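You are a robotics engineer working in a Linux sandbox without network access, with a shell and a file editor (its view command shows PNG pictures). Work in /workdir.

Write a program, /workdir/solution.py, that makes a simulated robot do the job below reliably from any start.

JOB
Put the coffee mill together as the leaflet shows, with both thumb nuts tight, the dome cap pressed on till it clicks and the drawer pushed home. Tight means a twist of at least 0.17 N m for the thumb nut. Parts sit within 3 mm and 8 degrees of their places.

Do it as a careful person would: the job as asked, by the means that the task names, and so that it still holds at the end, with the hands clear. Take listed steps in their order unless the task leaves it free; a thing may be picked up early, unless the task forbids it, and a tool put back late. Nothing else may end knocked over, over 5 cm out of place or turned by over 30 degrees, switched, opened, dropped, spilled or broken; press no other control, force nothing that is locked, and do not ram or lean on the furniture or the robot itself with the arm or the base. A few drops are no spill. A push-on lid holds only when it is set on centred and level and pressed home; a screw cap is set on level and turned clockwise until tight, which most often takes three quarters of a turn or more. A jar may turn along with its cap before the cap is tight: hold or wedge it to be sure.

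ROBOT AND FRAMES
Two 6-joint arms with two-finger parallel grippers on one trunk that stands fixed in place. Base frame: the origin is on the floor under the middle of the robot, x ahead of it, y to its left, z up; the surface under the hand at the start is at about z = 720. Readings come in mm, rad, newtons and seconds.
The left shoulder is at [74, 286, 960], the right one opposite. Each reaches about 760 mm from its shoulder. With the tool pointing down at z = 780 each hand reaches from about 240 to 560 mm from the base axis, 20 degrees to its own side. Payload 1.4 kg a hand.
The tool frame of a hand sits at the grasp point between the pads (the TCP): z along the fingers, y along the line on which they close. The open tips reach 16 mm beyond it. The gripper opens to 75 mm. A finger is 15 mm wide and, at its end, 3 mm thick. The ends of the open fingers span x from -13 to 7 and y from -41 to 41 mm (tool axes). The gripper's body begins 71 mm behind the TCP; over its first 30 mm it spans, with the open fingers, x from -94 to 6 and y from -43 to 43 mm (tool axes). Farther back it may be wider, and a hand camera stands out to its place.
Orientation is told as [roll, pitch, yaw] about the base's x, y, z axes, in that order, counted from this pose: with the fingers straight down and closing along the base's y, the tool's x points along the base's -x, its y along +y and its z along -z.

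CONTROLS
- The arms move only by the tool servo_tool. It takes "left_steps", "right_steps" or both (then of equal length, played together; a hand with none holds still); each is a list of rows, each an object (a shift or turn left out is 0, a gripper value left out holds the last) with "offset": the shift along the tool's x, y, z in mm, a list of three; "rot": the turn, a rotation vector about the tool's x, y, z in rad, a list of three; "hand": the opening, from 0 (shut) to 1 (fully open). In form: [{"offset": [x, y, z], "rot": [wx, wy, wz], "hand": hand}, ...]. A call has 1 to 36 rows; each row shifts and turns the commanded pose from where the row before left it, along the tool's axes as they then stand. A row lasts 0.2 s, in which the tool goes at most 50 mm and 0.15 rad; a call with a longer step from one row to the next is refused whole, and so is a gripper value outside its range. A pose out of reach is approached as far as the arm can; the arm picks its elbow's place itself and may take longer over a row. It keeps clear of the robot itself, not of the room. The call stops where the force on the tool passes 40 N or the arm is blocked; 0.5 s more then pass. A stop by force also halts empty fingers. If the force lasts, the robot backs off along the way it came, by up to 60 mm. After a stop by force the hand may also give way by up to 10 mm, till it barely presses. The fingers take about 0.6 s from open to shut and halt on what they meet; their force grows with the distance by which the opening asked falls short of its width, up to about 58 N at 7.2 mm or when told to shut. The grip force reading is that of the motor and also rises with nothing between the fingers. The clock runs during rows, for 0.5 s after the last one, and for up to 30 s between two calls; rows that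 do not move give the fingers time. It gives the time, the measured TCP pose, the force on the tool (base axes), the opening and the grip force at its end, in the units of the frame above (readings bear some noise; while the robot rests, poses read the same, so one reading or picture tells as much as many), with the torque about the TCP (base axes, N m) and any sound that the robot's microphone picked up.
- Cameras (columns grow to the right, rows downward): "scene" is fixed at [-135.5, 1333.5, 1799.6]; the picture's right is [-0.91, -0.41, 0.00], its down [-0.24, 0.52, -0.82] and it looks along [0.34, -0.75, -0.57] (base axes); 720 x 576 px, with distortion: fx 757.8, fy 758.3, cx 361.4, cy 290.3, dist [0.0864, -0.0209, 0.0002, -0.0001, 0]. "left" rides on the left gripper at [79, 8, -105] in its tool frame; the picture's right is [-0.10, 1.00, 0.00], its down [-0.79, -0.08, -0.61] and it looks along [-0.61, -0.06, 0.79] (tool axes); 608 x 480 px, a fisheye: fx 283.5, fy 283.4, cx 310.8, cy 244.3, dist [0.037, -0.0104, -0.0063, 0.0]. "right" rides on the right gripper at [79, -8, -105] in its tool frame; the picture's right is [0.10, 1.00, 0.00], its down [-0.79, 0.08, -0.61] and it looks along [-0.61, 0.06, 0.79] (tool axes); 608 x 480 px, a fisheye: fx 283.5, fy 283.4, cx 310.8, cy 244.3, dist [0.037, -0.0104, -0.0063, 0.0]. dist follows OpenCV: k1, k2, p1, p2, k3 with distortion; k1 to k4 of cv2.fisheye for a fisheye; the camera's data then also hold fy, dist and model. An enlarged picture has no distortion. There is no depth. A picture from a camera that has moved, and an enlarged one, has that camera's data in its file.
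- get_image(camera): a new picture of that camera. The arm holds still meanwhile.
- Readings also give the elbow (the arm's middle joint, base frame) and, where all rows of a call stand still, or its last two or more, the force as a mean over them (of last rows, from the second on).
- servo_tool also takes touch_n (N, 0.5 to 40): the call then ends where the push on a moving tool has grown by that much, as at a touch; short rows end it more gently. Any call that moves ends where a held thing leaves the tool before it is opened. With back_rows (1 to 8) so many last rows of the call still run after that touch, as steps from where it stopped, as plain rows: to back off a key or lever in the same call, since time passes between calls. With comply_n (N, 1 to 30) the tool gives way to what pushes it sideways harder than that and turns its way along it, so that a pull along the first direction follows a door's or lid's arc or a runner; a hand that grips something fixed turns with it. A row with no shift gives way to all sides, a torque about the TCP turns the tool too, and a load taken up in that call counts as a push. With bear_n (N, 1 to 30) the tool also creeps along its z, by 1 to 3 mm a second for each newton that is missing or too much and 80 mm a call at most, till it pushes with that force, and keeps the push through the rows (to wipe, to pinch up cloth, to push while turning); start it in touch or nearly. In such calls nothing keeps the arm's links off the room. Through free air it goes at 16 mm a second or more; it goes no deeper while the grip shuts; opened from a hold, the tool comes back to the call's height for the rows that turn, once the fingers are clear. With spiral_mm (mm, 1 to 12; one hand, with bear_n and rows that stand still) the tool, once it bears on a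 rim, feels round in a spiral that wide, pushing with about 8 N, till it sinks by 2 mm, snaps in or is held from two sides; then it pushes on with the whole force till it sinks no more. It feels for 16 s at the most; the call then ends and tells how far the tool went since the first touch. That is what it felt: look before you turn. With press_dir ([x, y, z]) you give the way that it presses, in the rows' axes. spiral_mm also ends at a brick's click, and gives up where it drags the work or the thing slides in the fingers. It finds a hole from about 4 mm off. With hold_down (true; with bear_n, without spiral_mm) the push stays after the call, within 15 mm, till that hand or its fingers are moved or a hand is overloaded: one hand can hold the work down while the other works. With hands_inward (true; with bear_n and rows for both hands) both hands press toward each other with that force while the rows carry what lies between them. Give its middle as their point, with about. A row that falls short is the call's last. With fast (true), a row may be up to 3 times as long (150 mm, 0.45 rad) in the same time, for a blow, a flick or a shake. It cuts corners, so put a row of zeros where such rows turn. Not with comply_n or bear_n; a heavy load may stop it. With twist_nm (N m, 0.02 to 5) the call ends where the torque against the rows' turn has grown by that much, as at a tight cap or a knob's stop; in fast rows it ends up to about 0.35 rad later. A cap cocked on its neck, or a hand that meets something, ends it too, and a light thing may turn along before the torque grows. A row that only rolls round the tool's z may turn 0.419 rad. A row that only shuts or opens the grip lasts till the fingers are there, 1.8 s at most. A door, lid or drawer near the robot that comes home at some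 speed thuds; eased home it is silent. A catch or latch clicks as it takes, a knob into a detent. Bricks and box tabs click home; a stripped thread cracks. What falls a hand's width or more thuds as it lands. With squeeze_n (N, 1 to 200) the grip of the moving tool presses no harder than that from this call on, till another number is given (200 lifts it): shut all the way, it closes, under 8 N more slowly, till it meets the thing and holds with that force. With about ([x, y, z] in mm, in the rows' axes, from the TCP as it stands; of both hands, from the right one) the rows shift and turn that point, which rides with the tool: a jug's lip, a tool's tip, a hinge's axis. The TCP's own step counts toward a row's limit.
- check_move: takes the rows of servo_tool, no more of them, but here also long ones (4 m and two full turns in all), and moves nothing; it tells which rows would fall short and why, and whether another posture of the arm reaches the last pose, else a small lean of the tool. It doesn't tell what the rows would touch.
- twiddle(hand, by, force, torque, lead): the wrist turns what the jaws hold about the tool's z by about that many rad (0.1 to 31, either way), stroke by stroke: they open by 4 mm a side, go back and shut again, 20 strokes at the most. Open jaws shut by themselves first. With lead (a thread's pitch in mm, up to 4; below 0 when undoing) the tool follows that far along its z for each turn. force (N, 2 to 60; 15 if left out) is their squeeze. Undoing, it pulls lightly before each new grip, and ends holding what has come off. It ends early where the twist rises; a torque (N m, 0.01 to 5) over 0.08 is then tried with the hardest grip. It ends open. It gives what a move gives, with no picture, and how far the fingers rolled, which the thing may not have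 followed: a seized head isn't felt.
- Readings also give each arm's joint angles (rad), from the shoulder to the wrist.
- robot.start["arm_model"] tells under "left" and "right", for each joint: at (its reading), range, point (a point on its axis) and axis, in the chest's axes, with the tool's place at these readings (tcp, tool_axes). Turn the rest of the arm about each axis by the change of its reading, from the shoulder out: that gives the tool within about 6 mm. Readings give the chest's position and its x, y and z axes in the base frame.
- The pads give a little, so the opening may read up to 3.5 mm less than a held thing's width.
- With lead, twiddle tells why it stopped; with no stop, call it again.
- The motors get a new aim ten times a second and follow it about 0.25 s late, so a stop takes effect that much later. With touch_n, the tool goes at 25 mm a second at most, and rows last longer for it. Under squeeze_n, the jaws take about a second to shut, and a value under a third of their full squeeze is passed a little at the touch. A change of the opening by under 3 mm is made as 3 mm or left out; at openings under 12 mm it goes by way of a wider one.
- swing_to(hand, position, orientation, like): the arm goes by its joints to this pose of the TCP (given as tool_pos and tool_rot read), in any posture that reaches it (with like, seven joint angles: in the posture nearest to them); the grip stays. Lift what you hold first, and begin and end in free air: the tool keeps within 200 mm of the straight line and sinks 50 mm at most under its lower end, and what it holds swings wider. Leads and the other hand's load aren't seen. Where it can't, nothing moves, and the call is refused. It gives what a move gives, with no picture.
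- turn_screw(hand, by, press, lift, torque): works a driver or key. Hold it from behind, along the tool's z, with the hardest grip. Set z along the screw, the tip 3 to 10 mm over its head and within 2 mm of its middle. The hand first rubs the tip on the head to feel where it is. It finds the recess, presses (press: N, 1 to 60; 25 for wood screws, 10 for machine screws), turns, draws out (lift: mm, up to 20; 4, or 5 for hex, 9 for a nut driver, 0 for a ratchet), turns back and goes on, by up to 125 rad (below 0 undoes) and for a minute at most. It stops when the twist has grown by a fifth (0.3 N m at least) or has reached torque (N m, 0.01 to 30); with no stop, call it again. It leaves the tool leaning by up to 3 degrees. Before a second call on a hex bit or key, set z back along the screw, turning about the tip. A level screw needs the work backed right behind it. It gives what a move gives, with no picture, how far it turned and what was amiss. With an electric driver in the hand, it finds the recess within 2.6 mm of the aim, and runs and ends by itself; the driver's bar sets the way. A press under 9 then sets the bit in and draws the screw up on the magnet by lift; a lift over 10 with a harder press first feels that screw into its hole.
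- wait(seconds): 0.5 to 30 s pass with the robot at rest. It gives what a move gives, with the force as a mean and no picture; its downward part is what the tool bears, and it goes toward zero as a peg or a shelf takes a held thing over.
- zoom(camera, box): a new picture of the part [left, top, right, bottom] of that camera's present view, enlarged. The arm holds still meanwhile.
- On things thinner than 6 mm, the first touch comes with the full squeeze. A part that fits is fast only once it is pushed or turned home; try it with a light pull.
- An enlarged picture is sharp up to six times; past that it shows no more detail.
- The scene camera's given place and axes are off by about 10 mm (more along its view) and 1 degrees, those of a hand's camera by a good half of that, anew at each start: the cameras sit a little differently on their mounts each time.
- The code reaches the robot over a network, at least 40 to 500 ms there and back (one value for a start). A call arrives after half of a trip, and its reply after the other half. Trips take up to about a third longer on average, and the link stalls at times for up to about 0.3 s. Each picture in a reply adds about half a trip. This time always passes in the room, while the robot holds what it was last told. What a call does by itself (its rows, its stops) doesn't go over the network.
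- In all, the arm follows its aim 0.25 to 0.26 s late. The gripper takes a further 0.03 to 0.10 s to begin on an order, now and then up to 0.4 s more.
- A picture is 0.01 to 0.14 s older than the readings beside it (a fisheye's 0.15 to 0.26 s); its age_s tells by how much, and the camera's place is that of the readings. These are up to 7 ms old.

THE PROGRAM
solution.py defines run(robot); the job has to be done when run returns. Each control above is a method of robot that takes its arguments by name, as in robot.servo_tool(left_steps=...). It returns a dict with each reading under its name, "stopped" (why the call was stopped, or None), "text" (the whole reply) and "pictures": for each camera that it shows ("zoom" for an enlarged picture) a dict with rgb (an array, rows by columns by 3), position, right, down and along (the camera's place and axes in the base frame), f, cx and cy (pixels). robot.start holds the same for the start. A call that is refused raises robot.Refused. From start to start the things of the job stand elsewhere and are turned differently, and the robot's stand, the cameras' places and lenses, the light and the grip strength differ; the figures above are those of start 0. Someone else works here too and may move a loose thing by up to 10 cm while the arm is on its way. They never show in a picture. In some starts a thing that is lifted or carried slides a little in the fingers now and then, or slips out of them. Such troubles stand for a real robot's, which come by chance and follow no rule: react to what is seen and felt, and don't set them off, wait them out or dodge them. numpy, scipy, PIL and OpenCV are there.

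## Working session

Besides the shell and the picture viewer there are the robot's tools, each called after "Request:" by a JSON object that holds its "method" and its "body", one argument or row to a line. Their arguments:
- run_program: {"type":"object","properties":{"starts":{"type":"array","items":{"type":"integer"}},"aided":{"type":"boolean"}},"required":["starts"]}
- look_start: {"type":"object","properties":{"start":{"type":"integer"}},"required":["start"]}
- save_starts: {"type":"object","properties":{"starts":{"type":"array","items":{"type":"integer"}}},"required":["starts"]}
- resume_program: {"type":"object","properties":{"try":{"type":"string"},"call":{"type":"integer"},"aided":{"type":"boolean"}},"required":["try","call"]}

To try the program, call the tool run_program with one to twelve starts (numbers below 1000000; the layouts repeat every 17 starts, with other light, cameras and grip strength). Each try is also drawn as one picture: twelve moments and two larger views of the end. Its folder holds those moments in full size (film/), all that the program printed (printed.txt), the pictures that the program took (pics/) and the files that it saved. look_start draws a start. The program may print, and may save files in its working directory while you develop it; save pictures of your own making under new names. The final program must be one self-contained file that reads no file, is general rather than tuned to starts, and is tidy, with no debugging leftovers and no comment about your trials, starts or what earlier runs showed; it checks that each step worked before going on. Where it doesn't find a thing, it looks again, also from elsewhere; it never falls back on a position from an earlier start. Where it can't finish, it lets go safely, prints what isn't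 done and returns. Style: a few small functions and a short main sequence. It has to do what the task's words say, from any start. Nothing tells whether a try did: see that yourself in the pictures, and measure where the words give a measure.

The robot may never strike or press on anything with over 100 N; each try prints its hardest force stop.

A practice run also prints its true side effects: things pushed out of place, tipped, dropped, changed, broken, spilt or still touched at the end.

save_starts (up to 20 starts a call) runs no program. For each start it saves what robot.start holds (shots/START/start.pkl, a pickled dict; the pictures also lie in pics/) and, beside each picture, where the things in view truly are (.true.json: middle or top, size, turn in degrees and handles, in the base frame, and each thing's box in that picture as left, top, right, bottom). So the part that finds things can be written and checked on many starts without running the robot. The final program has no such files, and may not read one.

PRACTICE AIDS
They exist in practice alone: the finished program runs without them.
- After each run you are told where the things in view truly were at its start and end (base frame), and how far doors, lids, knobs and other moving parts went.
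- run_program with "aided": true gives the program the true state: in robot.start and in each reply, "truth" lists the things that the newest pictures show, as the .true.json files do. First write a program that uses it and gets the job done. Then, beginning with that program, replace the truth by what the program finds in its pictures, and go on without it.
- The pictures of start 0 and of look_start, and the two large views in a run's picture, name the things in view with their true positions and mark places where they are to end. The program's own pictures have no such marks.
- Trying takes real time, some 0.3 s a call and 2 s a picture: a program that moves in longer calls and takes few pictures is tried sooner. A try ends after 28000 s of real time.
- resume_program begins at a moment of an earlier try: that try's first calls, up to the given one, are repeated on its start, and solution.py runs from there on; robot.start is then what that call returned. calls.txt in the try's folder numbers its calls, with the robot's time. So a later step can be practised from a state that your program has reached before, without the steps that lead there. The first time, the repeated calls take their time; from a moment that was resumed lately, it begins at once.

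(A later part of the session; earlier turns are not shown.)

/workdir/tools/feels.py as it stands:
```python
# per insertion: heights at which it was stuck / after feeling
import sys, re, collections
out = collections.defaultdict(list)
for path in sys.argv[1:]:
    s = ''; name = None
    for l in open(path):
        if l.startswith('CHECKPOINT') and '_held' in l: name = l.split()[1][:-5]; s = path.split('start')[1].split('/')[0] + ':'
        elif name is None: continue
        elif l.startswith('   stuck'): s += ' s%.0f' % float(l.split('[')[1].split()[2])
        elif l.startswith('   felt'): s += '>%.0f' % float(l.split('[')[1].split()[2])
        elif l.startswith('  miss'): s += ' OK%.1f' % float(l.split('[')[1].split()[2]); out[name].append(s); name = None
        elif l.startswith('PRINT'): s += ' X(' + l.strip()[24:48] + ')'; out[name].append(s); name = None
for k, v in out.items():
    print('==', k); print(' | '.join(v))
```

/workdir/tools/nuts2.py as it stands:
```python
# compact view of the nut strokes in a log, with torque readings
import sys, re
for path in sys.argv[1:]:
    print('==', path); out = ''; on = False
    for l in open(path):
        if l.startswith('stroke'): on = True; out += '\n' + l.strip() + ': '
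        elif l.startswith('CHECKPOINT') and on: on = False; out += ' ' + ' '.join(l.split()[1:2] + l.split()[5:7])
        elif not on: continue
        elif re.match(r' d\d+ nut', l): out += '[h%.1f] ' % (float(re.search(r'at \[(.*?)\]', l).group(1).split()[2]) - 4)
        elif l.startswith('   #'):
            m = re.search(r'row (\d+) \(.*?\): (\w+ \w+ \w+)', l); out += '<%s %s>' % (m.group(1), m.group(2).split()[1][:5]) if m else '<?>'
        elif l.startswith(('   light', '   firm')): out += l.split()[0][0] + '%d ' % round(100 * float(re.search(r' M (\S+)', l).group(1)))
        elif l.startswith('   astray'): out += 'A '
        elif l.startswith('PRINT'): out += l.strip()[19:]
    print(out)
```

Request:
{"method": "run_program", "body": {
  "starts": [17,19,20,22,23,24,31,18,27,30,33,25],
  "aided": true
}}

```text
start 17: the program ran to its end; ended at 1458 s after 915 calls; force stops 0; side effects: none; picture: runs/033_start17/film.png
truly, at the start (base frame, mm): brass bush middle [350.0, -19.0, 725.0], turned 41.0 degrees; ring burr middle [621.0, -308.0, 743.0], turned -40.0 degrees; burr spindle middle [305.0, -208.0, 737.0], turned -100.0 degrees; bean hopper middle [421.0, 147.0, 758.0], turned -101.0 degrees; notched collar middle [422.0, -378.0, 732.0], turned -152.0 degrees; mill crank middle [316.0, -240.0, 735.0], turned -77.0 degrees; grounds drawer middle [402.0, 364.0, 751.0], turned 22.0 degrees; thumb nut middle [543.0, -114.0, 739.0], turned -180.0 degrees; thumb nut middle [517.0, -252.0, 739.0], turned 61.0 degrees; dome cap middle [572.0, -164.0, 740.0], turned -60.0 degrees; coffee mill case middle [535.0, -15.0, 777.0], turned -90.0 degrees; mill board middle [500.0, -15.0, 726.0], turned -90.0 degrees
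truly, at the end (base frame, mm): ring burr middle [536.0, -16.0, 802.0], turned 0.0 degrees; burr spindle middle [537.0, -15.0, 843.0], turned -180.0 degrees; bean hopper middle [537.0, -14.0, 832.0], turned -90.0 degrees; notched collar middle [537.0, -15.0, 864.0], turned -57.0 degrees; mill crank middle [537.0, -54.0, 882.0], turned -90.0 degrees; grounds drawer middle [517.0, -16.0, 762.0], turned -90.0 degrees; thumb nut middle [591.0, -69.0, 816.0], turned 119.0 degrees; thumb nut middle [483.0, 39.0, 816.0], turned 132.0 degrees; dome cap middle [537.0, -15.0, 889.0], turned -85.0 degrees; teal gym shorts middle [609.0, -524.0, 754.0], its own corners (two of the hem, then the upper outer ends) [[563.0, -514.0, 721.0], [572.0, -643.0, 721.0], [676.0, -643.0, 725.0], [702.0, -494.0, 722.0]], the middle of its top edge [629.0, -600.0, 721.0], 18% lying open
Trying again: the spindle has slipped.
Trying again: the spindle lies otherwise than it seemed.
The coffee mill is put together.

start 19: the program ran to its end; ended at 2023 s after 1127 calls; force stops 0; side effects: none; picture: runs/033_start19/film.png
truly, at the start (base frame, mm): brass bush middle [434.0, -24.0, 737.0], turned -85.0 degrees; ring burr middle [475.0, -334.0, 742.0], turned -175.0 degrees; burr spindle middle [531.0, -160.0, 777.0], turned -127.0 degrees; bean hopper middle [465.0, 198.0, 758.0], turned -90.0 degrees; notched collar middle [388.0, -323.0, 733.0], turned 50.0 degrees; mill crank middle [439.0, -195.0, 747.0], turned 64.0 degrees; grounds drawer middle [513.0, 393.0, 754.0], turned 160.0 degrees; thumb nut middle [379.0, -173.0, 729.0], turned 170.0 degrees; thumb nut middle [545.0, -99.0, 739.0], turned 42.0 degrees; dome cap middle [547.0, -214.0, 740.0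], turned -117.0 degrees; coffee mill case middle [535.0, 35.0, 777.0], turned -90.0 degrees; mill board middle [500.0, 35.0, 726.0], turned -90.0 degrees
truly, at the end (base frame, mm): ring burr middle [537.0, 34.0, 802.0], turned -90.0 degrees; burr spindle middle [538.0, 35.0, 843.0], turned -89.0 degrees; bean hopper middle [538.0, 35.0, 832.0], turned -89.0 degrees; notched collar middle [538.0, 34.0, 864.0], turned -177.0 degrees; mill crank middle [539.0, -4.0, 881.0], turned -89.0 degrees; grounds drawer middle [518.0, 35.0, 762.0], turned -90.0 degrees; thumb nut middle [484.0, 88.0, 816.0], turned 178.0 degrees; thumb nut middle [592.0, -19.0, 816.0], turned 48.0 degrees; dome cap middle [538.0, 34.0, 889.0], turned -42.0 degrees; teal gym shorts middle [609.0, -474.0, 754.0], its own corners (two of the hem, then the upper outer ends) [[563.0, -464.0, 721.0], [572.0, -593.0, 721.0], [676.0, -593.0, 725.0], [702.0, -444.0, 722.0]], the middle of its top edge [629.0, -550.0, 721.0], 18% lying open
Trying again: the cap is not where it was.
Trying again: what was taken for the cap is a cap, or lies otherwise.
The coffee mill is put together.

start 20: the program ran to its end; ended at 1698 s after 1122 calls; force stops 0; side effects: none; picture: runs/033_start20/film.png
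truly, at the start (base frame, mm): brass bush middle [441.0, -89.0, 737.0], turned -54.0 degrees; ring burr middle [570.0, -383.0, 742.0], turned -18.0 degrees; burr spindle middle [550.0, -149.0, 777.0], turned -99.0 degrees; bean hopper middle [515.0, 148.0, 758.0], turned -90.0 degrees; notched collar middle [460.0, -446.0, 724.0], turned -7.0 degrees; mill crank middle [422.0, -237.0, 732.0], turned -87.0 degrees; grounds drawer middle [467.0, 376.0, 749.0], turned 155.0 degrees; thumb nut middle [500.0, -271.0, 739.0], turned 4.0 degrees; thumb nut middle [386.0, -191.0, 727.0], turned -59.0 degrees; dome cap middle [479.0, -198.0, 740.0], turned 102.0 degrees; mill board middle [550.0, -15.0, 726.0], turned -90.0 degrees; coffee mill case middle [585.0, -15.0, 777.0], turned -90.0 degrees
truly, at the end (base frame, mm): burr spindle middle [588.0, -16.0, 843.0], turned -90.0 degrees; bean hopper middle [589.0, -16.0, 832.0], turned -89.0 degrees; notched collar middle [588.0, -17.0, 864.0], turned -29.0 degrees; mill crank middle [588.0, -56.0, 881.0], turned -90.0 degrees; grounds drawer middle [569.0, -17.0, 762.0], turned -90.0 degrees; thumb nut middle [534.0, 38.0, 816.0], turned -64.0 degrees; thumb nut middle [642.0, -69.0, 816.0], turned -8.0 degrees; dome cap middle [588.0, -17.0, 889.0], turned -171.0 degrees; teal gym shorts middle [659.0, -524.0, 754.0], its own corners (two of the hem, then the upper outer ends) [[613.0, -514.0, 721.0], [622.0, -643.0, 721.0], [726.0, -643.0, 725.0], [752.0, -494.0, 722.0]], the middle of its top edge [679.0, -600.0, 721.0], 18% lying open
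Trying again: the case is not where it was.
The coffee mill is put together.

start 22: the program ran to its end; ended at 1550 s after 982 calls; force stops 0; side effects: none; picture: runs/033_start22/film.png
truly, at the start (base frame, mm): brass bush middle [389.0, -94.0, 725.0], turned -6.0 degrees; ring burr middle [646.0, -291.0, 746.0], turned -40.0 degrees; burr spindle middle [575.0, -205.0, 777.0], turned -174.0 degrees; bean hopper middle [515.0, 98.0, 758.0], turned -90.0 degrees; notched collar middle [484.0, -349.0, 736.0], turned -157.0 degrees; mill crank middle [468.0, -266.0, 747.0], turned -90.0 degrees; grounds drawer middle [513.0, 284.0, 754.0], turned -42.0 degrees; thumb nut middle [514.0, -168.0, 739.0], turned -40.0 degrees; thumb nut middle [405.0, -257.0, 727.0], turned -135.0 degrees; dome cap middle [404.0, -325.0, 728.0], turned -156.0 degrees; coffee mill case middle [585.0, -65.0, 777.0], turned -90.0 degrees; mill board middle [550.0, -65.0, 726.0], turned -90.0 degrees
truly, at the end (base frame, mm): ring burr middle [586.0, -67.0, 802.0], turned 1.0 degrees; burr spindle middle [587.0, -66.0, 843.0], turned 178.0 degrees; bean hopper middle [587.0, -66.0, 832.0], turned -89.0 degrees; notched collar middle [587.0, -67.0, 864.0], turned 151.0 degrees; mill crank middle [584.0, -106.0, 881.0], turned -92.0 degrees; grounds drawer middle [567.0, -68.0, 762.0], turned -90.0 degrees; thumb nut middle [532.0, -12.0, 816.0], turned -161.0 degrees; thumb nut middle [641.0, -120.0, 816.0], turned -62.0 degrees; dome cap middle [586.0, -67.0, 889.0], turned -54.0 degrees
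Trying again: the nut is not where it was.
Trying again: the hand met something.
Trying again: the collar is not where it was.
The coffee mill is put together.

start 23: the program ran to its end; ended at 1694 s after 1010 calls; force stops 0; side effects: none; picture: runs/033_start23/film.png
truly, at the start (base frame, mm): brass bush middle [337.0, 61.0, 725.0], turned 132.0 degrees; ring burr middle [569.0, -314.0, 746.0], turned 98.0 degrees; burr spindle middle [491.0, -73.0, 777.0], turned 116.0 degrees; bean hopper middle [465.0, 198.0, 758.0], turned -90.0 degrees; notched collar middle [314.0, -256.0, 724.0], turned 124.0 degrees; mill crank middle [498.0, -242.0, 747.0], turned -15.0 degrees; grounds drawer middle [476.0, 403.0, 752.0], turned -170.0 degrees; thumb nut middle [326.0, -188.0, 727.0], turned -69.0 degrees; thumb nut middle [518.0, -150.0, 739.0], turned -16.0 degrees; dome cap middle [574.0, -155.0, 740.0], turned -107.0 degrees; coffee mill case middle [535.0, 35.0, 777.0], turned -90.0 degrees; mill board middle [500.0, 35.0, 726.0], turned -90.0 degrees; teal gym shorts middle [609.0, -474.0, 754.0], its own corners (two of the hem, then the upper outer ends) [[563.0, -464.0, 721.0], [572.0, -593.0, 721.0], [676.0, -593.0, 725.0], [702.0, -444.0, 722.0]], the middle of its top edge [629.0, -550.0, 721.0], 18% lying open
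truly, at the end (base frame, mm): burr spindle middle [539.0, 35.0, 843.0], turned 93.0 degrees; bean hopper middle [539.0, 35.0, 832.0], turned -89.0 degrees; notched collar middle [539.0, 34.0, 864.0], turned 123.0 degrees; mill crank middle [540.0, -5.0, 881.0], turned -87.0 degrees; grounds drawer middle [519.0, 34.0, 762.0], turned -89.0 degrees; thumb nut middle [484.0, 88.0, 816.0], turned -97.0 degrees; thumb nut middle [593.0, -19.0, 816.0], turned -52.0 degrees; teal gym shorts middle [609.0, -474.0, 753.0], its own corners (two of the hem, then the upper outer ends) [[563.0, -464.0, 721.0], [572.0, -593.0, 721.0], [676.0, -593.0, 725.0], [702.0, -444.0, 722.0]], the middle of its top edge [629.0, -550.0, 721.0], 18% lying open
Trying again: the drawer is not where it was.
Trying again: the hand met something.
Trying again: the nut is not where it was.
The coffee mill is put together.

start 24: the program ran to its end; ended at 1430 s after 865 calls; force stops 0; side effects: none; picture: runs/033_start24/film.png
truly, at the start (base frame, mm): brass bush middle [320.0, 27.0, 725.0], turned 24.0 degrees; ring burr middle [563.0, -377.0, 744.0], turned -57.0 degrees; burr spindle middle [484.0, -203.0, 777.0], turned 127.0 degrees; bean hopper middle [465.0, 148.0, 758.0], turned -90.0 degrees; notched collar middle [427.0, -428.0, 724.0], turned 172.0 degrees; mill crank middle [402.0, -218.0, 747.0], turned -141.0 degrees; grounds drawer middle [483.0, 325.0, 754.0], turned -54.0 degrees; thumb nut middle [483.0, -131.0, 739.0], turned -105.0 degrees; thumb nut middle [550.0, -186.0, 739.0], turned 99.0 degrees; dome cap middle [567.0, -265.0, 740.0], turned -122.0 degrees; coffee mill case middle [535.0, -15.0, 777.0], turned -90.0 degrees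; mill board middle [500.0, -15.0, 726.0], turned -90.0 degrees
truly, at the end (base frame, mm): burr spindle middle [535.0, -16.0, 843.0], turned 92.0 degrees; bean hopper middle [535.0, -15.0, 832.0], turned -91.0 degrees; notched collar middle [535.0, -16.0, 864.0], turned 180.0 degrees; mill crank middle [535.0, -55.0, 881.0], turned -88.0 degrees; grounds drawer middle [516.0, -17.0, 762.0], turned -90.0 degrees; thumb nut middle [482.0, 38.0, 816.0], turned -180.0 degrees; thumb nut middle [589.0, -70.0, 816.0], turned 80.0 degrees; dome cap middle [534.0, -16.0, 889.0], turned -165.0 degrees; teal gym shorts middle [608.0, -524.0, 752.0], its own corners (two of the hem, then the upper outer ends) [[563.0, -514.0, 721.0], [573.0, -644.0, 721.0], [677.0, -642.0, 726.0], [702.0, -494.0, 722.0]], the middle of its top edge [629.0, -600.0, 721.0], 18% lying open
Trying again: the collar lies otherwise than it seemed.
Trying again: the collar is not where it was.
Trying again: the collar lies otherwise than it seemed.
The coffee mill is put together.

start 31: the program ran to its end; ended at 1641 s after 937 calls; force stops 0; side effects: none; picture: runs/033_start31/film.png
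truly, at the start (base frame, mm): brass bush middle [451.0, -59.0, 737.0], turned 77.0 degrees; ring burr middle [608.0, -274.0, 746.0], turned 164.0 degrees; burr spindle middle [502.0, -172.0, 777.0], turned 20.0 degrees; bean hopper middle [515.0, 198.0, 758.0], turned -90.0 degrees; notched collar middle [368.0, -348.0, 724.0], turned -55.0 degrees; mill crank middle [395.0, -232.0, 735.0], turned 45.0 degrees; grounds drawer middle [446.0, 419.0, 751.0], turned 44.0 degrees; thumb nut middle [425.0, -115.0, 727.0], turned -80.0 degrees; thumb nut middle [614.0, -160.0, 739.0], turned -123.0 degrees; dome cap middle [569.0, -179.0, 740.0], turned -41.0 degrees; coffee mill case middle [585.0, 35.0, 777.0], turned -90.0 degrees; mill board middle [550.0, 35.0, 726.0], turned -90.0 degrees
truly, at the end (base frame, mm): burr spindle middle [588.0, 34.0, 843.0], turned 89.0 degrees; bean hopper middle [588.0, 34.0, 832.0], turned -90.0 degrees; notched collar middle [588.0, 34.0, 864.0], turned -86.0 degrees; mill crank middle [587.0, -5.0, 881.0], turned -92.0 degrees; grounds drawer middle [568.0, 35.0, 762.0], turned -90.0 degrees; thumb nut middle [533.0, 89.0, 816.0], turned -170.0 degrees; thumb nut middle [641.0, -19.0, 816.0], turned -153.0 degrees; dome cap middle [588.0, 33.0, 889.0], turned -82.0 degrees; teal gym shorts middle [659.0, -474.0, 754.0], its own corners (two of the hem, then the upper outer ends) [[613.0, -464.0, 721.0], [622.0, -593.0, 721.0], [726.0, -593.0, 725.0], [752.0, -444.0, 722.0]], the middle of its top edge [679.0, -550.0, 721.0], 18% lying open
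The coffee mill is put together.

start 18: the program ran to its end; ended at 2794 s after 1483 calls; force stops 1, the hardest at 54 N; side effects: none; picture: runs/033_start18/film.png
truly, at the start (base frame, mm): brass bush middle [407.0, 49.0, 737.0], turned 86.0 degrees; ring burr middle [533.0, -280.0, 746.0], turned 29.0 degrees; burr spindle middle [352.0, -196.0, 765.0], turned 103.0 degrees; bean hopper middle [465.0, 198.0, 758.0], turned -90.0 degrees; notched collar middle [338.0, -281.0, 724.0], turned 56.0 degrees; mill crank middle [381.0, -101.0, 747.0], turned -29.0 degrees; grounds drawer middle [490.0, 433.0, 749.0], turned 53.0 degrees; thumb nut middle [560.0, -72.0, 739.0], turned 101.0 degrees; thumb nut middle [523.0, -117.0, 739.0], turned 30.0 degrees; dome cap middle [395.0, -211.0, 740.0], turned -56.0 degrees; coffee mill case middle [535.0, 35.0, 777.0], turned -90.0 degrees; mill board middle [500.0, 35.0, 726.0], turned -90.0 degrees
truly, at the end (base frame, mm): burr spindle middle [502.0, 10.0, 843.0], turned 63.0 degrees; bean hopper middle [502.0, 10.0, 832.0], turned -114.0 degrees; notched collar middle [502.0, 10.0, 863.0], turned 35.0 degrees; mill crank middle [483.0, -25.0, 881.0], turned -117.0 degrees; grounds drawer middle [484.0, 19.0, 762.0], turned -114.0 degrees; thumb nut middle [474.0, 82.0, 816.0], turned -34.0 degrees; thumb nut middle [530.0, -60.0, 816.0], turned -79.0 degrees; dome cap middle [478.0, -33.0, 877.0], turned 128.0 degrees; teal gym shorts middle [609.0, -474.0, 754.0], its own corners (two of the hem, then the upper outer ends) [[563.0, -464.0, 721.0], [572.0, -593.0, 721.0], [676.0, -593.0, 725.0], [702.0, -444.0, 722.0]], the middle of its top edge [629.0, -550.0, 721.0], 18%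 lying open
Trying again: the nut is not down.
Trying again: the nut is not where it was.
Trying again: the nut is not where it was.
Trying again: the case is not where it was.
Trying again: the hand met something.
Trying again: the hand met something.
Trying again: the nut is not where it was.
Trying again: the nut is not where it was.
Trying again: the nut is not where it was.
Trying again: the nut is not where it was.
Trying again: the nut is not where it was.
Trying again: the cap is not where it was.
Stopping: the cap is nowhere to be seen.
Not done: cap.

start 27: the program ran to its end; ended at 2026 s after 1173 calls; force stops 0; side effects: none; picture: runs/033_start27/film.png
truly, at the start (base frame, mm): brass bush middle [296.0, -109.0, 725.0], turned -68.0 degrees; ring burr middle [527.0, -392.0, 746.0], turned 36.0 degrees; burr spindle middle [572.0, -328.0, 777.0], turned 71.0 degrees; bean hopper middle [485.0, 98.0, 758.0], turned 1.0 degrees; notched collar middle [306.0, -344.0, 724.0], turned -100.0 degrees; mill crank middle [503.0, -187.0, 747.0], turned 13.0 degrees; grounds drawer middle [514.0, 303.0, 752.0], turned 8.0 degrees; thumb nut middle [352.0, -228.0, 727.0], turned 65.0 degrees; thumb nut middle [514.0, -258.0, 739.0], turned -114.0 degrees; dome cap middle [378.0, -318.0, 728.0], turned -68.0 degrees; coffee mill case middle [535.0, -65.0, 777.0], turned -90.0 degrees; mill board middle [500.0, -65.0, 726.0], turned -90.0 degrees
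truly, at the end (base frame, mm): ring burr middle [498.0, -91.0, 802.0], turned 65.0 degrees; burr spindle middle [497.0, -90.0, 843.0], turned -18.0 degrees; bean hopper middle [497.0, -90.0, 832.0], turned -116.0 degrees; notched collar middle [306.0, -344.0, 724.0], turned -100.0 degrees; mill crank middle [401.0, -268.0, 747.0], turned 55.0 degrees; grounds drawer middle [480.0, -81.0, 762.0], turned -115.0 degrees; thumb nut middle [523.0, -162.0, 816.0], turned 107.0 degrees; thumb nut middle [812.0, -207.0, 732.0], turned -8.0 degrees; dome cap middle [378.0, -320.0, 728.0], turned -73.0 degrees; teal gym shorts middle [609.0, -574.0, 754.0], its own corners (two of the hem, then the upper outer ends) [[563.0, -564.0, 721.0], [572.0, -693.0, 721.0], [676.0, -693.0, 725.0], [702.0, -544.0, 722.0]], the middle of its top edge [629.0, -650.0, 721.0], 18% lying open
Trying again: the hand was stopped on its way.
Trying again: the nut is not where it was.
Trying again: what was taken for the nut is a collar, or lies otherwise.
Trying again: the hand met something.
Trying again: the nut is not where it was.
Trying again: the hand met something.
Trying again: the nut has slipped.
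Trying again: the nut is not where it was.
Stopping: the nut is nowhere to be seen.
Not done: nut, collar, crank, cap.

start 30: the program ran to its end; ended at 1742 s after 960 calls; force stops 0; side effects: none; picture: runs/033_start30/film.png
truly, at the start (base frame, mm): brass bush middle [403.0, -95.0, 737.0], turned 25.0 degrees; ring burr middle [609.0, -296.0, 746.0], turned -146.0 degrees; burr spindle middle [566.0, -206.0, 777.0], turned -173.0 degrees; bean hopper middle [465.0, 148.0, 758.0], turned -90.0 degrees; notched collar middle [275.0, -319.0, 724.0], turned 130.0 degrees; mill crank middle [372.0, -219.0, 737.0], turned -102.0 degrees; grounds drawer middle [427.0, 347.0, 753.0], turned 107.0 degrees; thumb nut middle [524.0, -139.0, 739.0], turned 87.0 degrees; thumb nut middle [524.0, -285.0, 739.0], turned 172.0 degrees; dome cap middle [478.0, -207.0, 740.0], turned 97.0 degrees; coffee mill case middle [535.0, -15.0, 777.0], turned -90.0 degrees; mill board middle [500.0, -15.0, 726.0], turned -90.0 degrees
truly, at the end (base frame, mm): burr spindle middle [535.0, -17.0, 843.0], turned -180.0 degrees; bean hopper middle [535.0, -16.0, 832.0], turned -90.0 degrees; notched collar middle [534.0, -17.0, 864.0], turned 62.0 degrees; mill crank middle [533.0, -56.0, 881.0], turned -90.0 degrees; grounds drawer middle [516.0, -15.0, 762.0], turned -90.0 degrees; thumb nut middle [590.0, -70.0, 816.0], turned 77.0 degrees; thumb nut middle [482.0, 38.0, 816.0], turned 166.0 degrees; dome cap middle [534.0, -18.0, 889.0], turned -147.0 degrees; teal gym shorts middle [609.0, -524.0, 753.0], its own corners (two of the hem, then the upper outer ends) [[563.0, -514.0, 721.0], [572.0, -643.0, 721.0], [676.0, -643.0, 725.0], [702.0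, -494.0, 722.0]], the middle of its top edge [629.0, -600.0, 721.0], 18% lying open
Trying again: the bush is not where it was.
The coffee mill is put together.

start 33: the program ran to its end; ended at 1880 s after 1106 calls; force stops 0; side effects: none; picture: runs/033_start33/film.png
truly, at the start (base frame, mm): brass bush middle [394.0, 57.0, 725.0], turned 53.0 degrees; ring burr middle [516.0, -314.0, 746.0], turned -73.0 degrees; burr spindle middle [454.0, -114.0, 777.0], turned 81.0 degrees; bean hopper middle [515.0, 198.0, 758.0], turned -90.0 degrees; notched collar middle [370.0, -293.0, 724.0], turned 116.0 degrees; mill crank middle [386.0, -190.0, 735.0], turned 36.0 degrees; grounds drawer middle [423.0, 359.0, 751.0], turned -110.0 degrees; thumb nut middle [501.0, -173.0, 739.0], turned 18.0 degrees; thumb nut middle [559.0, -159.0, 739.0], turned -164.0 degrees; dome cap middle [607.0, -57.0, 740.0], turned 64.0 degrees; coffee mill case middle [585.0, 35.0, 777.0], turned -90.0 degrees; mill board middle [550.0, 35.0, 726.0], turned -90.0 degrees
truly, at the end (base frame, mm): ring burr middle [588.0, 35.0, 802.0], turned -90.0 degrees; burr spindle middle [588.0, 34.0, 843.0], turned 90.0 degrees; bean hopper middle [589.0, 34.0, 832.0], turned -89.0 degrees; notched collar middle [588.0, 34.0, 864.0], turned -142.0 degrees; mill crank middle [588.0, -5.0, 881.0], turned -90.0 degrees; grounds drawer middle [568.0, 35.0, 762.0], turned -89.0 degrees; thumb nut middle [642.0, -19.0, 816.0], turned 12.0 degrees; thumb nut middle [533.0, 88.0, 816.0], turned 162.0 degrees; dome cap middle [588.0, 33.0, 889.0], turned 50.0 degrees; teal gym shorts middle [659.0, -474.0, 754.0], its own corners (two of the hem, then the upper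 outer ends) [[613.0, -464.0, 721.0], [622.0, -593.0, 721.0], [726.0, -593.0, 725.0], [752.0, -444.0, 722.0]], the middle of its top edge [679.0, -550.0, 721.0], 18% lying open
The coffee mill is put together.

start 25: the program ran to its end; ended at 2087 s after 1230 calls; force stops 0; side effects: none; picture: runs/033_start25/film.png
truly, at the start (base frame, mm): brass bush middle [424.0, -104.0, 728.0], turned 86.0 degrees; ring burr middle [643.0, -355.0, 746.0], turned 12.0 degrees; burr spindle middle [615.0, -203.0, 777.0], turned -79.0 degrees; bean hopper middle [515.0, 98.0, 758.0], turned -90.0 degrees; notched collar middle [366.0, -411.0, 724.0], turned -132.0 degrees; mill crank middle [378.0, -285.0, 735.0], turned -105.0 degrees; grounds drawer middle [421.0, 264.0, 752.0], turned 118.0 degrees; thumb nut middle [465.0, -239.0, 739.0], turned -17.0 degrees; thumb nut middle [560.0, -200.0, 739.0], turned -135.0 degrees; dome cap middle [477.0, -312.0, 740.0], turned -82.0 degrees; coffee mill case middle [585.0, -65.0, 777.0], turned -90.0 degrees; mill board middle [550.0, -65.0, 726.0], turned -90.0 degrees
truly, at the end (base frame, mm): ring burr middle [587.0, -65.0, 802.0], turned 90.0 degrees; burr spindle middle [587.0, -66.0, 843.0], turned -90.0 degrees; bean hopper middle [587.0, -65.0, 832.0], turned -89.0 degrees; notched collar middle [586.0, -66.0, 864.0], turned -149.0 degrees; mill crank middle [586.0, -105.0, 881.0], turned -90.0 degrees; grounds drawer middle [568.0, -65.0, 762.0], turned -90.0 degrees; thumb nut middle [533.0, -12.0, 816.0], turned -33.0 degrees; thumb nut middle [641.0, -120.0, 816.0], turned -149.0 degrees; dome cap middle [586.0, -66.0, 889.0], turned -108.0 degrees; teal gym shorts middle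 [659.0, -574.0, 754.0], its own corners (two of the hem, then the upper outer ends) [[613.0, -564.0, 721.0], [622.0, -693.0, 721.0], [726.0, -693.0, 725.0], [752.0, -544.0, 722.0]], the middle of its top edge [679.0, -650.0, 721.0], 18% lying open
The coffee mill is put together.
```

```bash
cd /workdir; mkdir -p old/v6; cp src/*.py old/v6/; python tools/nuts2.py runs/033_start{18,27,22,23}/log.txt | cut -c1-1200; grep -c "OFF TRACK" runs/033_*/log.txt; python tools/feels.py runs/033_*/log.txt | cut -c1-900
```

```text
== runs/033_start18/log.txt

stroke right tilt 53.99 90.01 35.0: [h5.5] [h5.0] l12 l10 l9 l9 l8 l14 [h4.3] <5 torqu>l28 [h4.9] [h4.3] f11 f9 f4 A [h4.6] [h4.2] <5 torqu>f38 [h4.6]  the nut is not down.
stroke right tilt 47.99 85.01 35.0: [h4.8] [h4.4] l11 l9 l14 l9 l3 l14 [h3.6] l12 l9 l10 l11 l16 l13 [h3.0] l10 l9 l9 A [h2.4] [h2.9] l16 l5 l10 l12 f3 f8 [h1.7] f5 f15 f11 f9 f7 f12 [h1.0] f11 f8 f5 f8 f2 f10 [h0.3] f14 f11 f8 f12 f5 f8 [h-5.8]  the nut is not where it was.[h0.2] [h-0.1] f6 f8 f1 f6 f8 f15 [h-5.7]  the nut is not where it was.[h-0.3] [h-0.9] f37 f24 A [h-0.9] [h-1.0] f6 f10 A [h-0.4] [h-1.4] f24 A  the case is not where it was.[h0.1] [h-0.8] [h-0.6] <1 arm> the hand met something.<8 held> the hand met something.[h5.6] [h3.1] <14 held>l-9 [h3.3] [h3.5]  the nut is not where it was.[h5.3] [h5.2]  the nut is not where it was.[h4.5] [h3.8]  the nut is not where it was.[h4.8]  the nut is not where it was.[h5.4] [h3.4] <15 held>l2 [h3.1] [h2.9] l20 f9 f4 f4 f6 f2 [h12.3] [h1.0] f55 [h1.4]  5nut t 1779.1
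stroke left tilt 23.99 0.0 -90.01: [h7.5] [h7.3] l4 l7 l6 l9 l8 l11 [h5.4] l2 l6 l7 l10 l2 l4 [h3.8] l7 l5 l6 l6 l2 l1 [h2.5] l5 f7 f10 f4 f6 f3 [h1.9] f12 f3 f5 f8 f0 f5 [h1.2] f10 f22 f14 f18 f25 f2 [h0.9] f22 [h1.3]  6nut t 2229.3
== runs/033_start27/log.txt

stroke right tilt 23.99 60.0 -20.0: [h10.1] [h7.2] A [h6.0] [h8.7] l4 l7 l9 l3 l3 l7 [h6.0] l7 l3 l7 l2 l9 l6 [h7.0] l11 l11 l8 l8 l9 l7 [h3.1] l7 l7 l2 f6 f4 f2 [h1.6] f4 f9 f5 f2 f12 f5 [h2.0] f9 f4 f12 f9 f7 f38 [h1.8] f46 [h0.7]  5nut t 875.1
== runs/033_start22/log.txt

stroke right tilt 59.99 75.01 35.0: [h6.0] [h4.5] l13 l12 l12 l10 l12 l10 [h4.2] l7 l5 l12 l8 l5 l15 [h3.4] l12 l7 l10 l9 l11 l10 [h2.5] l6 f10 f9 f12 f7 f11 [h2.2] f1 f13 f10 f11 f8 f5 [h0.9]  the nut is not where it was.[h1.9] [h2.9] l8 l7 l11 l11 f10 f9 [h0.8] f9 f0 f6 f3 f8 f9 [h-0.6] f10 f10 f7 f7 f4 f8 [h-0.5] f5 f10 f10 f11 f10 f4 [h-0.2] f12 f16 f42 f15 f12 f-5 [h-1.6] f51 [h-1.0]  5nut t 781.6
stroke left tilt 35.99 10.0 -80.01: [h5.5] [h5.1] l9 l3 l7 l2 l9 l9 [h3.6] l6 l8 l14 l11 l7 f10 [h2.2] f10 f12 f10 f10 f9 f11 [h1.5] f9 f10 f11 f11 f12 f5 [h1.3] f8 f7 f7 f6 f11 f8 [h0.2] f3 f12 f9 f11 f7 f14 [h-0.4] f8 f7 f10 f6 f11 f0 [h-0.7] f9 f3 f41 f58 [h-0.5]  6nut t 1179.1
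== runs/033_start23/log.txt

stroke right tilt 59.99 90.01 35.0: [h6.2] [h5.4] l16 l15 l15 l14 l15 l15 [h4.6] l10 l12 l13 l14 l15 l7 [h4.0] l12 l9 l4 l11 l11 l18 [h3.3] l11 A [h3.3] [h4.1] l7 l9 l10 l11 l13 l16 [h2.3] f15 f7 f11 f2 f9 f13 [h0.4] f-2 f6 f-3 f11 f14 f6 [h1.0] f14 A [h1.4] [h1.0] f8 f5 f9 f8 f9 f4 [h0.8] f9 f11 <5 torqu>f38 [h0.4] [h0.3] f9 f12 f10 f11 f-1 f13 [h0.0] f11 f10 f11 f10 f1 f33 [h-0.3]  the nut is not where it was.[h0.0] [h-0.9] <3 torqu>f38 [h1.8] [h-0.5] f15 f49 [h-0.3]  5nut t 1098.2
stroke left tilt 23.99 45.0 -45.0: [h7.2] [h7.3] l10 l8 l6 l9 l12 l7 [h5.4] l13 l10 l7 l9 l8 l9 [h3.9] l10 l7 l11 l9 l10 l10 [h2.3] f7 f6 f6 f11 f10 f9 [h1.6] f11 f2 f12 f7 f4 f8 [h1.6] f10 f8 f7 f21 f50 f15 [h0.8] <4 torqu>f38 [h0.9]  6nut t 1451.3
runs/033_start17/log.txt:0
runs/033_start18/log.txt:0
runs/033_start19/log.txt:0
runs/033_start20/log.txt:0
runs/033_start22/log.txt:0
runs/033_start23/log.txt:0
runs/033_start24/log.txt:0
runs/033_start25/log.txt:0
runs/033_start27/log.txt:0
runs/033_start30/log.txt:0
runs/033_start31/log.txt:0
runs/033_start33/log.txt:0
== drawer
17: OK-4.1 | 18: OK-0.8 | 19: OK-3.3 | 20: OK-3.9 | 22: OK-3.9 | 23: OK-4.4 | 24: OK-4.8 | 25: OK-3.3 | 27: OK-3.0 | 30: OK-1.5 | 31: OK-1.6 | 33: OK-2.8
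== bush
17: s19>11 OK-0.1 | 18: s26>22 s22>18 s11>7 OK0.8 | 19: OK0.2 | 20: s20>20 s23>18 s20>14 OK-0.4 | 22: s20>13 OK1.3 | 23: s23>20 s15>8 OK0.4 | 24: OK0.4 | 25: s18>8 OK0.1 | 27: s19>19 s20>21 s20>10 OK0.2 | 30: s20>16 s8>5 OK0.5 | 31: s18>8 OK0.2 | 33: s19>13 OK0.9
== burr
17: OK0.4 | 18: s17>17 s17>11 s8>1 OK-0.6 | 19: OK-0.3 | 20: OK-1.1 | 22: OK-0.1 | 23: s18>17 OK-0.3 | 24: OK-0.8 | 25: s18>18 s18>10 OK-0.4 | 27: s16>11 OK-0.7 | 30: OK-0.3 | 31: s17>11 OK-0.3 | 33: OK-1.5
== spindle
17: OK1.6 | 18: s16>13 s3 OK1.3 | 19: s18>11 OK0.5 | 20: OK0.2 | 22: OK-1.2 | 23: s8>5 OK0.6 | 24: s19>18 s19>15 s10>10 s10>6 OK-0.5 | 25: s11>6 s7>5 OK0.7 | 27: OK1.3 | 30: OK0.6 | 31: s18>10 OK0.9 | 33: s8>-0 OK-1.6
== hopper
17: OK0.9 | 18: s23>19 s17>12 OK0.3 | 19: s10>2 OK0.1 | 20: X(case is not where it was) | 20: s43>34 s27>18 s68>58 s18>16 s15>4 OK-1.0 | 22: OK-1.7 | 23: s63>57 s10>2 OK-0.2 | 24: OK-0.5 | 25: s6>1 s61>53 s44>40 OK0.8 | 27: s10>2 OK0.2 | 30: s44>37 s40>32 OK-1.0 | 31: s51>43 s37>30 OK-0.3 | 33: s31>21 s14>8 OK-1.0
== nut
17: s15>15 s16>8 OK7.7 | 17: OK8.1 | 18: OK6.8 | 18: s13>6 OK5.9 | 19: s15>8 OK7.8 | 19: s14>14 s14>14 s14>14 s14>14 s14 s14>14 s14>7 OK6.6 | 20: s12>5 OK4.7 | 20: s12>5 OK5.4 | 22: s12>4 OK5.2 | 22: X(hand met something.) | 22: s16>12 s14>6 OK4.6 | 23: OK6.6 | 23: s15>8 OK6.4 | 24: OK6.2 | 24: s13>6 OK5.0 | 25: s15>14 s14>6 OK7.1 | 25: s15>15 s15>15 s15>16 s15>8 OK7.6 | 27: X(hand was stopped on its ) | 27: OK7.3 | 27: X(hand met something.) | 27: X(hand met something.) | 30: s13>13 s13>14 s14>6 OK5.5 | 30: OK7.3 | 31: OK6.2 | 31: s12>7 OK6.4 | 33: s14>6 OK6.0 | 33: OK5.7
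== collar
17: OK1.2 | 18: s18>15 OK0.5 | 19: s21>21 s21>12 OK0.5 | 20: s23>16 OK-0.9 | 22: s20>20 s20>20 s20>19 s20>20 s20 s20>14 OK-0.9 | 23: s21>20 s21>12 OK-1.1 | 24: s20>15 OK0.1 | 25: s28>22 s22>22 s22>22 s22>21 s22 s22>22 s22>22 s22>22 s22>22 s22 s21>21 s22>16 s2 OK1.7 | 30: s38>32 s22>14 s2 OK0.6 | 31: s28>20 s20>12 s7>2 OK0.1 | 33: s33>25 s21>12 s8>-0 OK-1.1
== crank
17: s12>3 OK3.0 | 18: OK1.2 | 19: s12>6 OK1.5 | 20: s11>4 OK0.2 | 22: OK-0.8 | 23: s11>2 OK1.8 | 24: OK0.3 | 25: s19>11 s12>12 s13>7 OK4.2 | 30: s14>11 s11>4 OK1.4 | 31: s13>7 OK1.1 | 33: s10>10 s11>2 OK0.3
== cap
17: s7>7 s6 OK0.7 | 18: s6>6 s6 X(cap is not where it was.) | 19: s8>8 s8 X(cap is not where it was.) | 19: OK1.3 | 20: s7>2 OK-0.9 | 22: s6>6 s6 OK0.5 | 23: OK0.0 | 24: OK-1.4 | 25: s6>2 OK2.0 | 30: s6>-0 OK-0.8 | 31: s8>8 s6 OK0.1 | 33: s7>7 s9>6 s9>7 s7>6 s7 OK-0.1 | 33: s10>8 s8 OK-1.1
```

```bash
cd /workdir; ls; wc -l src/*.py
```

```text
old
pics
runs
shots
solution.py
src
start0
tools
v
   133 src/a_geo.py
    96 src/b_shapes.py
    55 src/base.py
   151 src/c_vision.py
   212 src/d_arm.py
   116 src/e_plan.py
   222 src/f_parts.py
   118 src/g_work.py
   160 src/h_find.py
   213 src/i_hand.py
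   293 src/j_steps.py
   146 src/k_job.py
   140 src/v0.py
    81 src/z_dev.py
  2136 total
```

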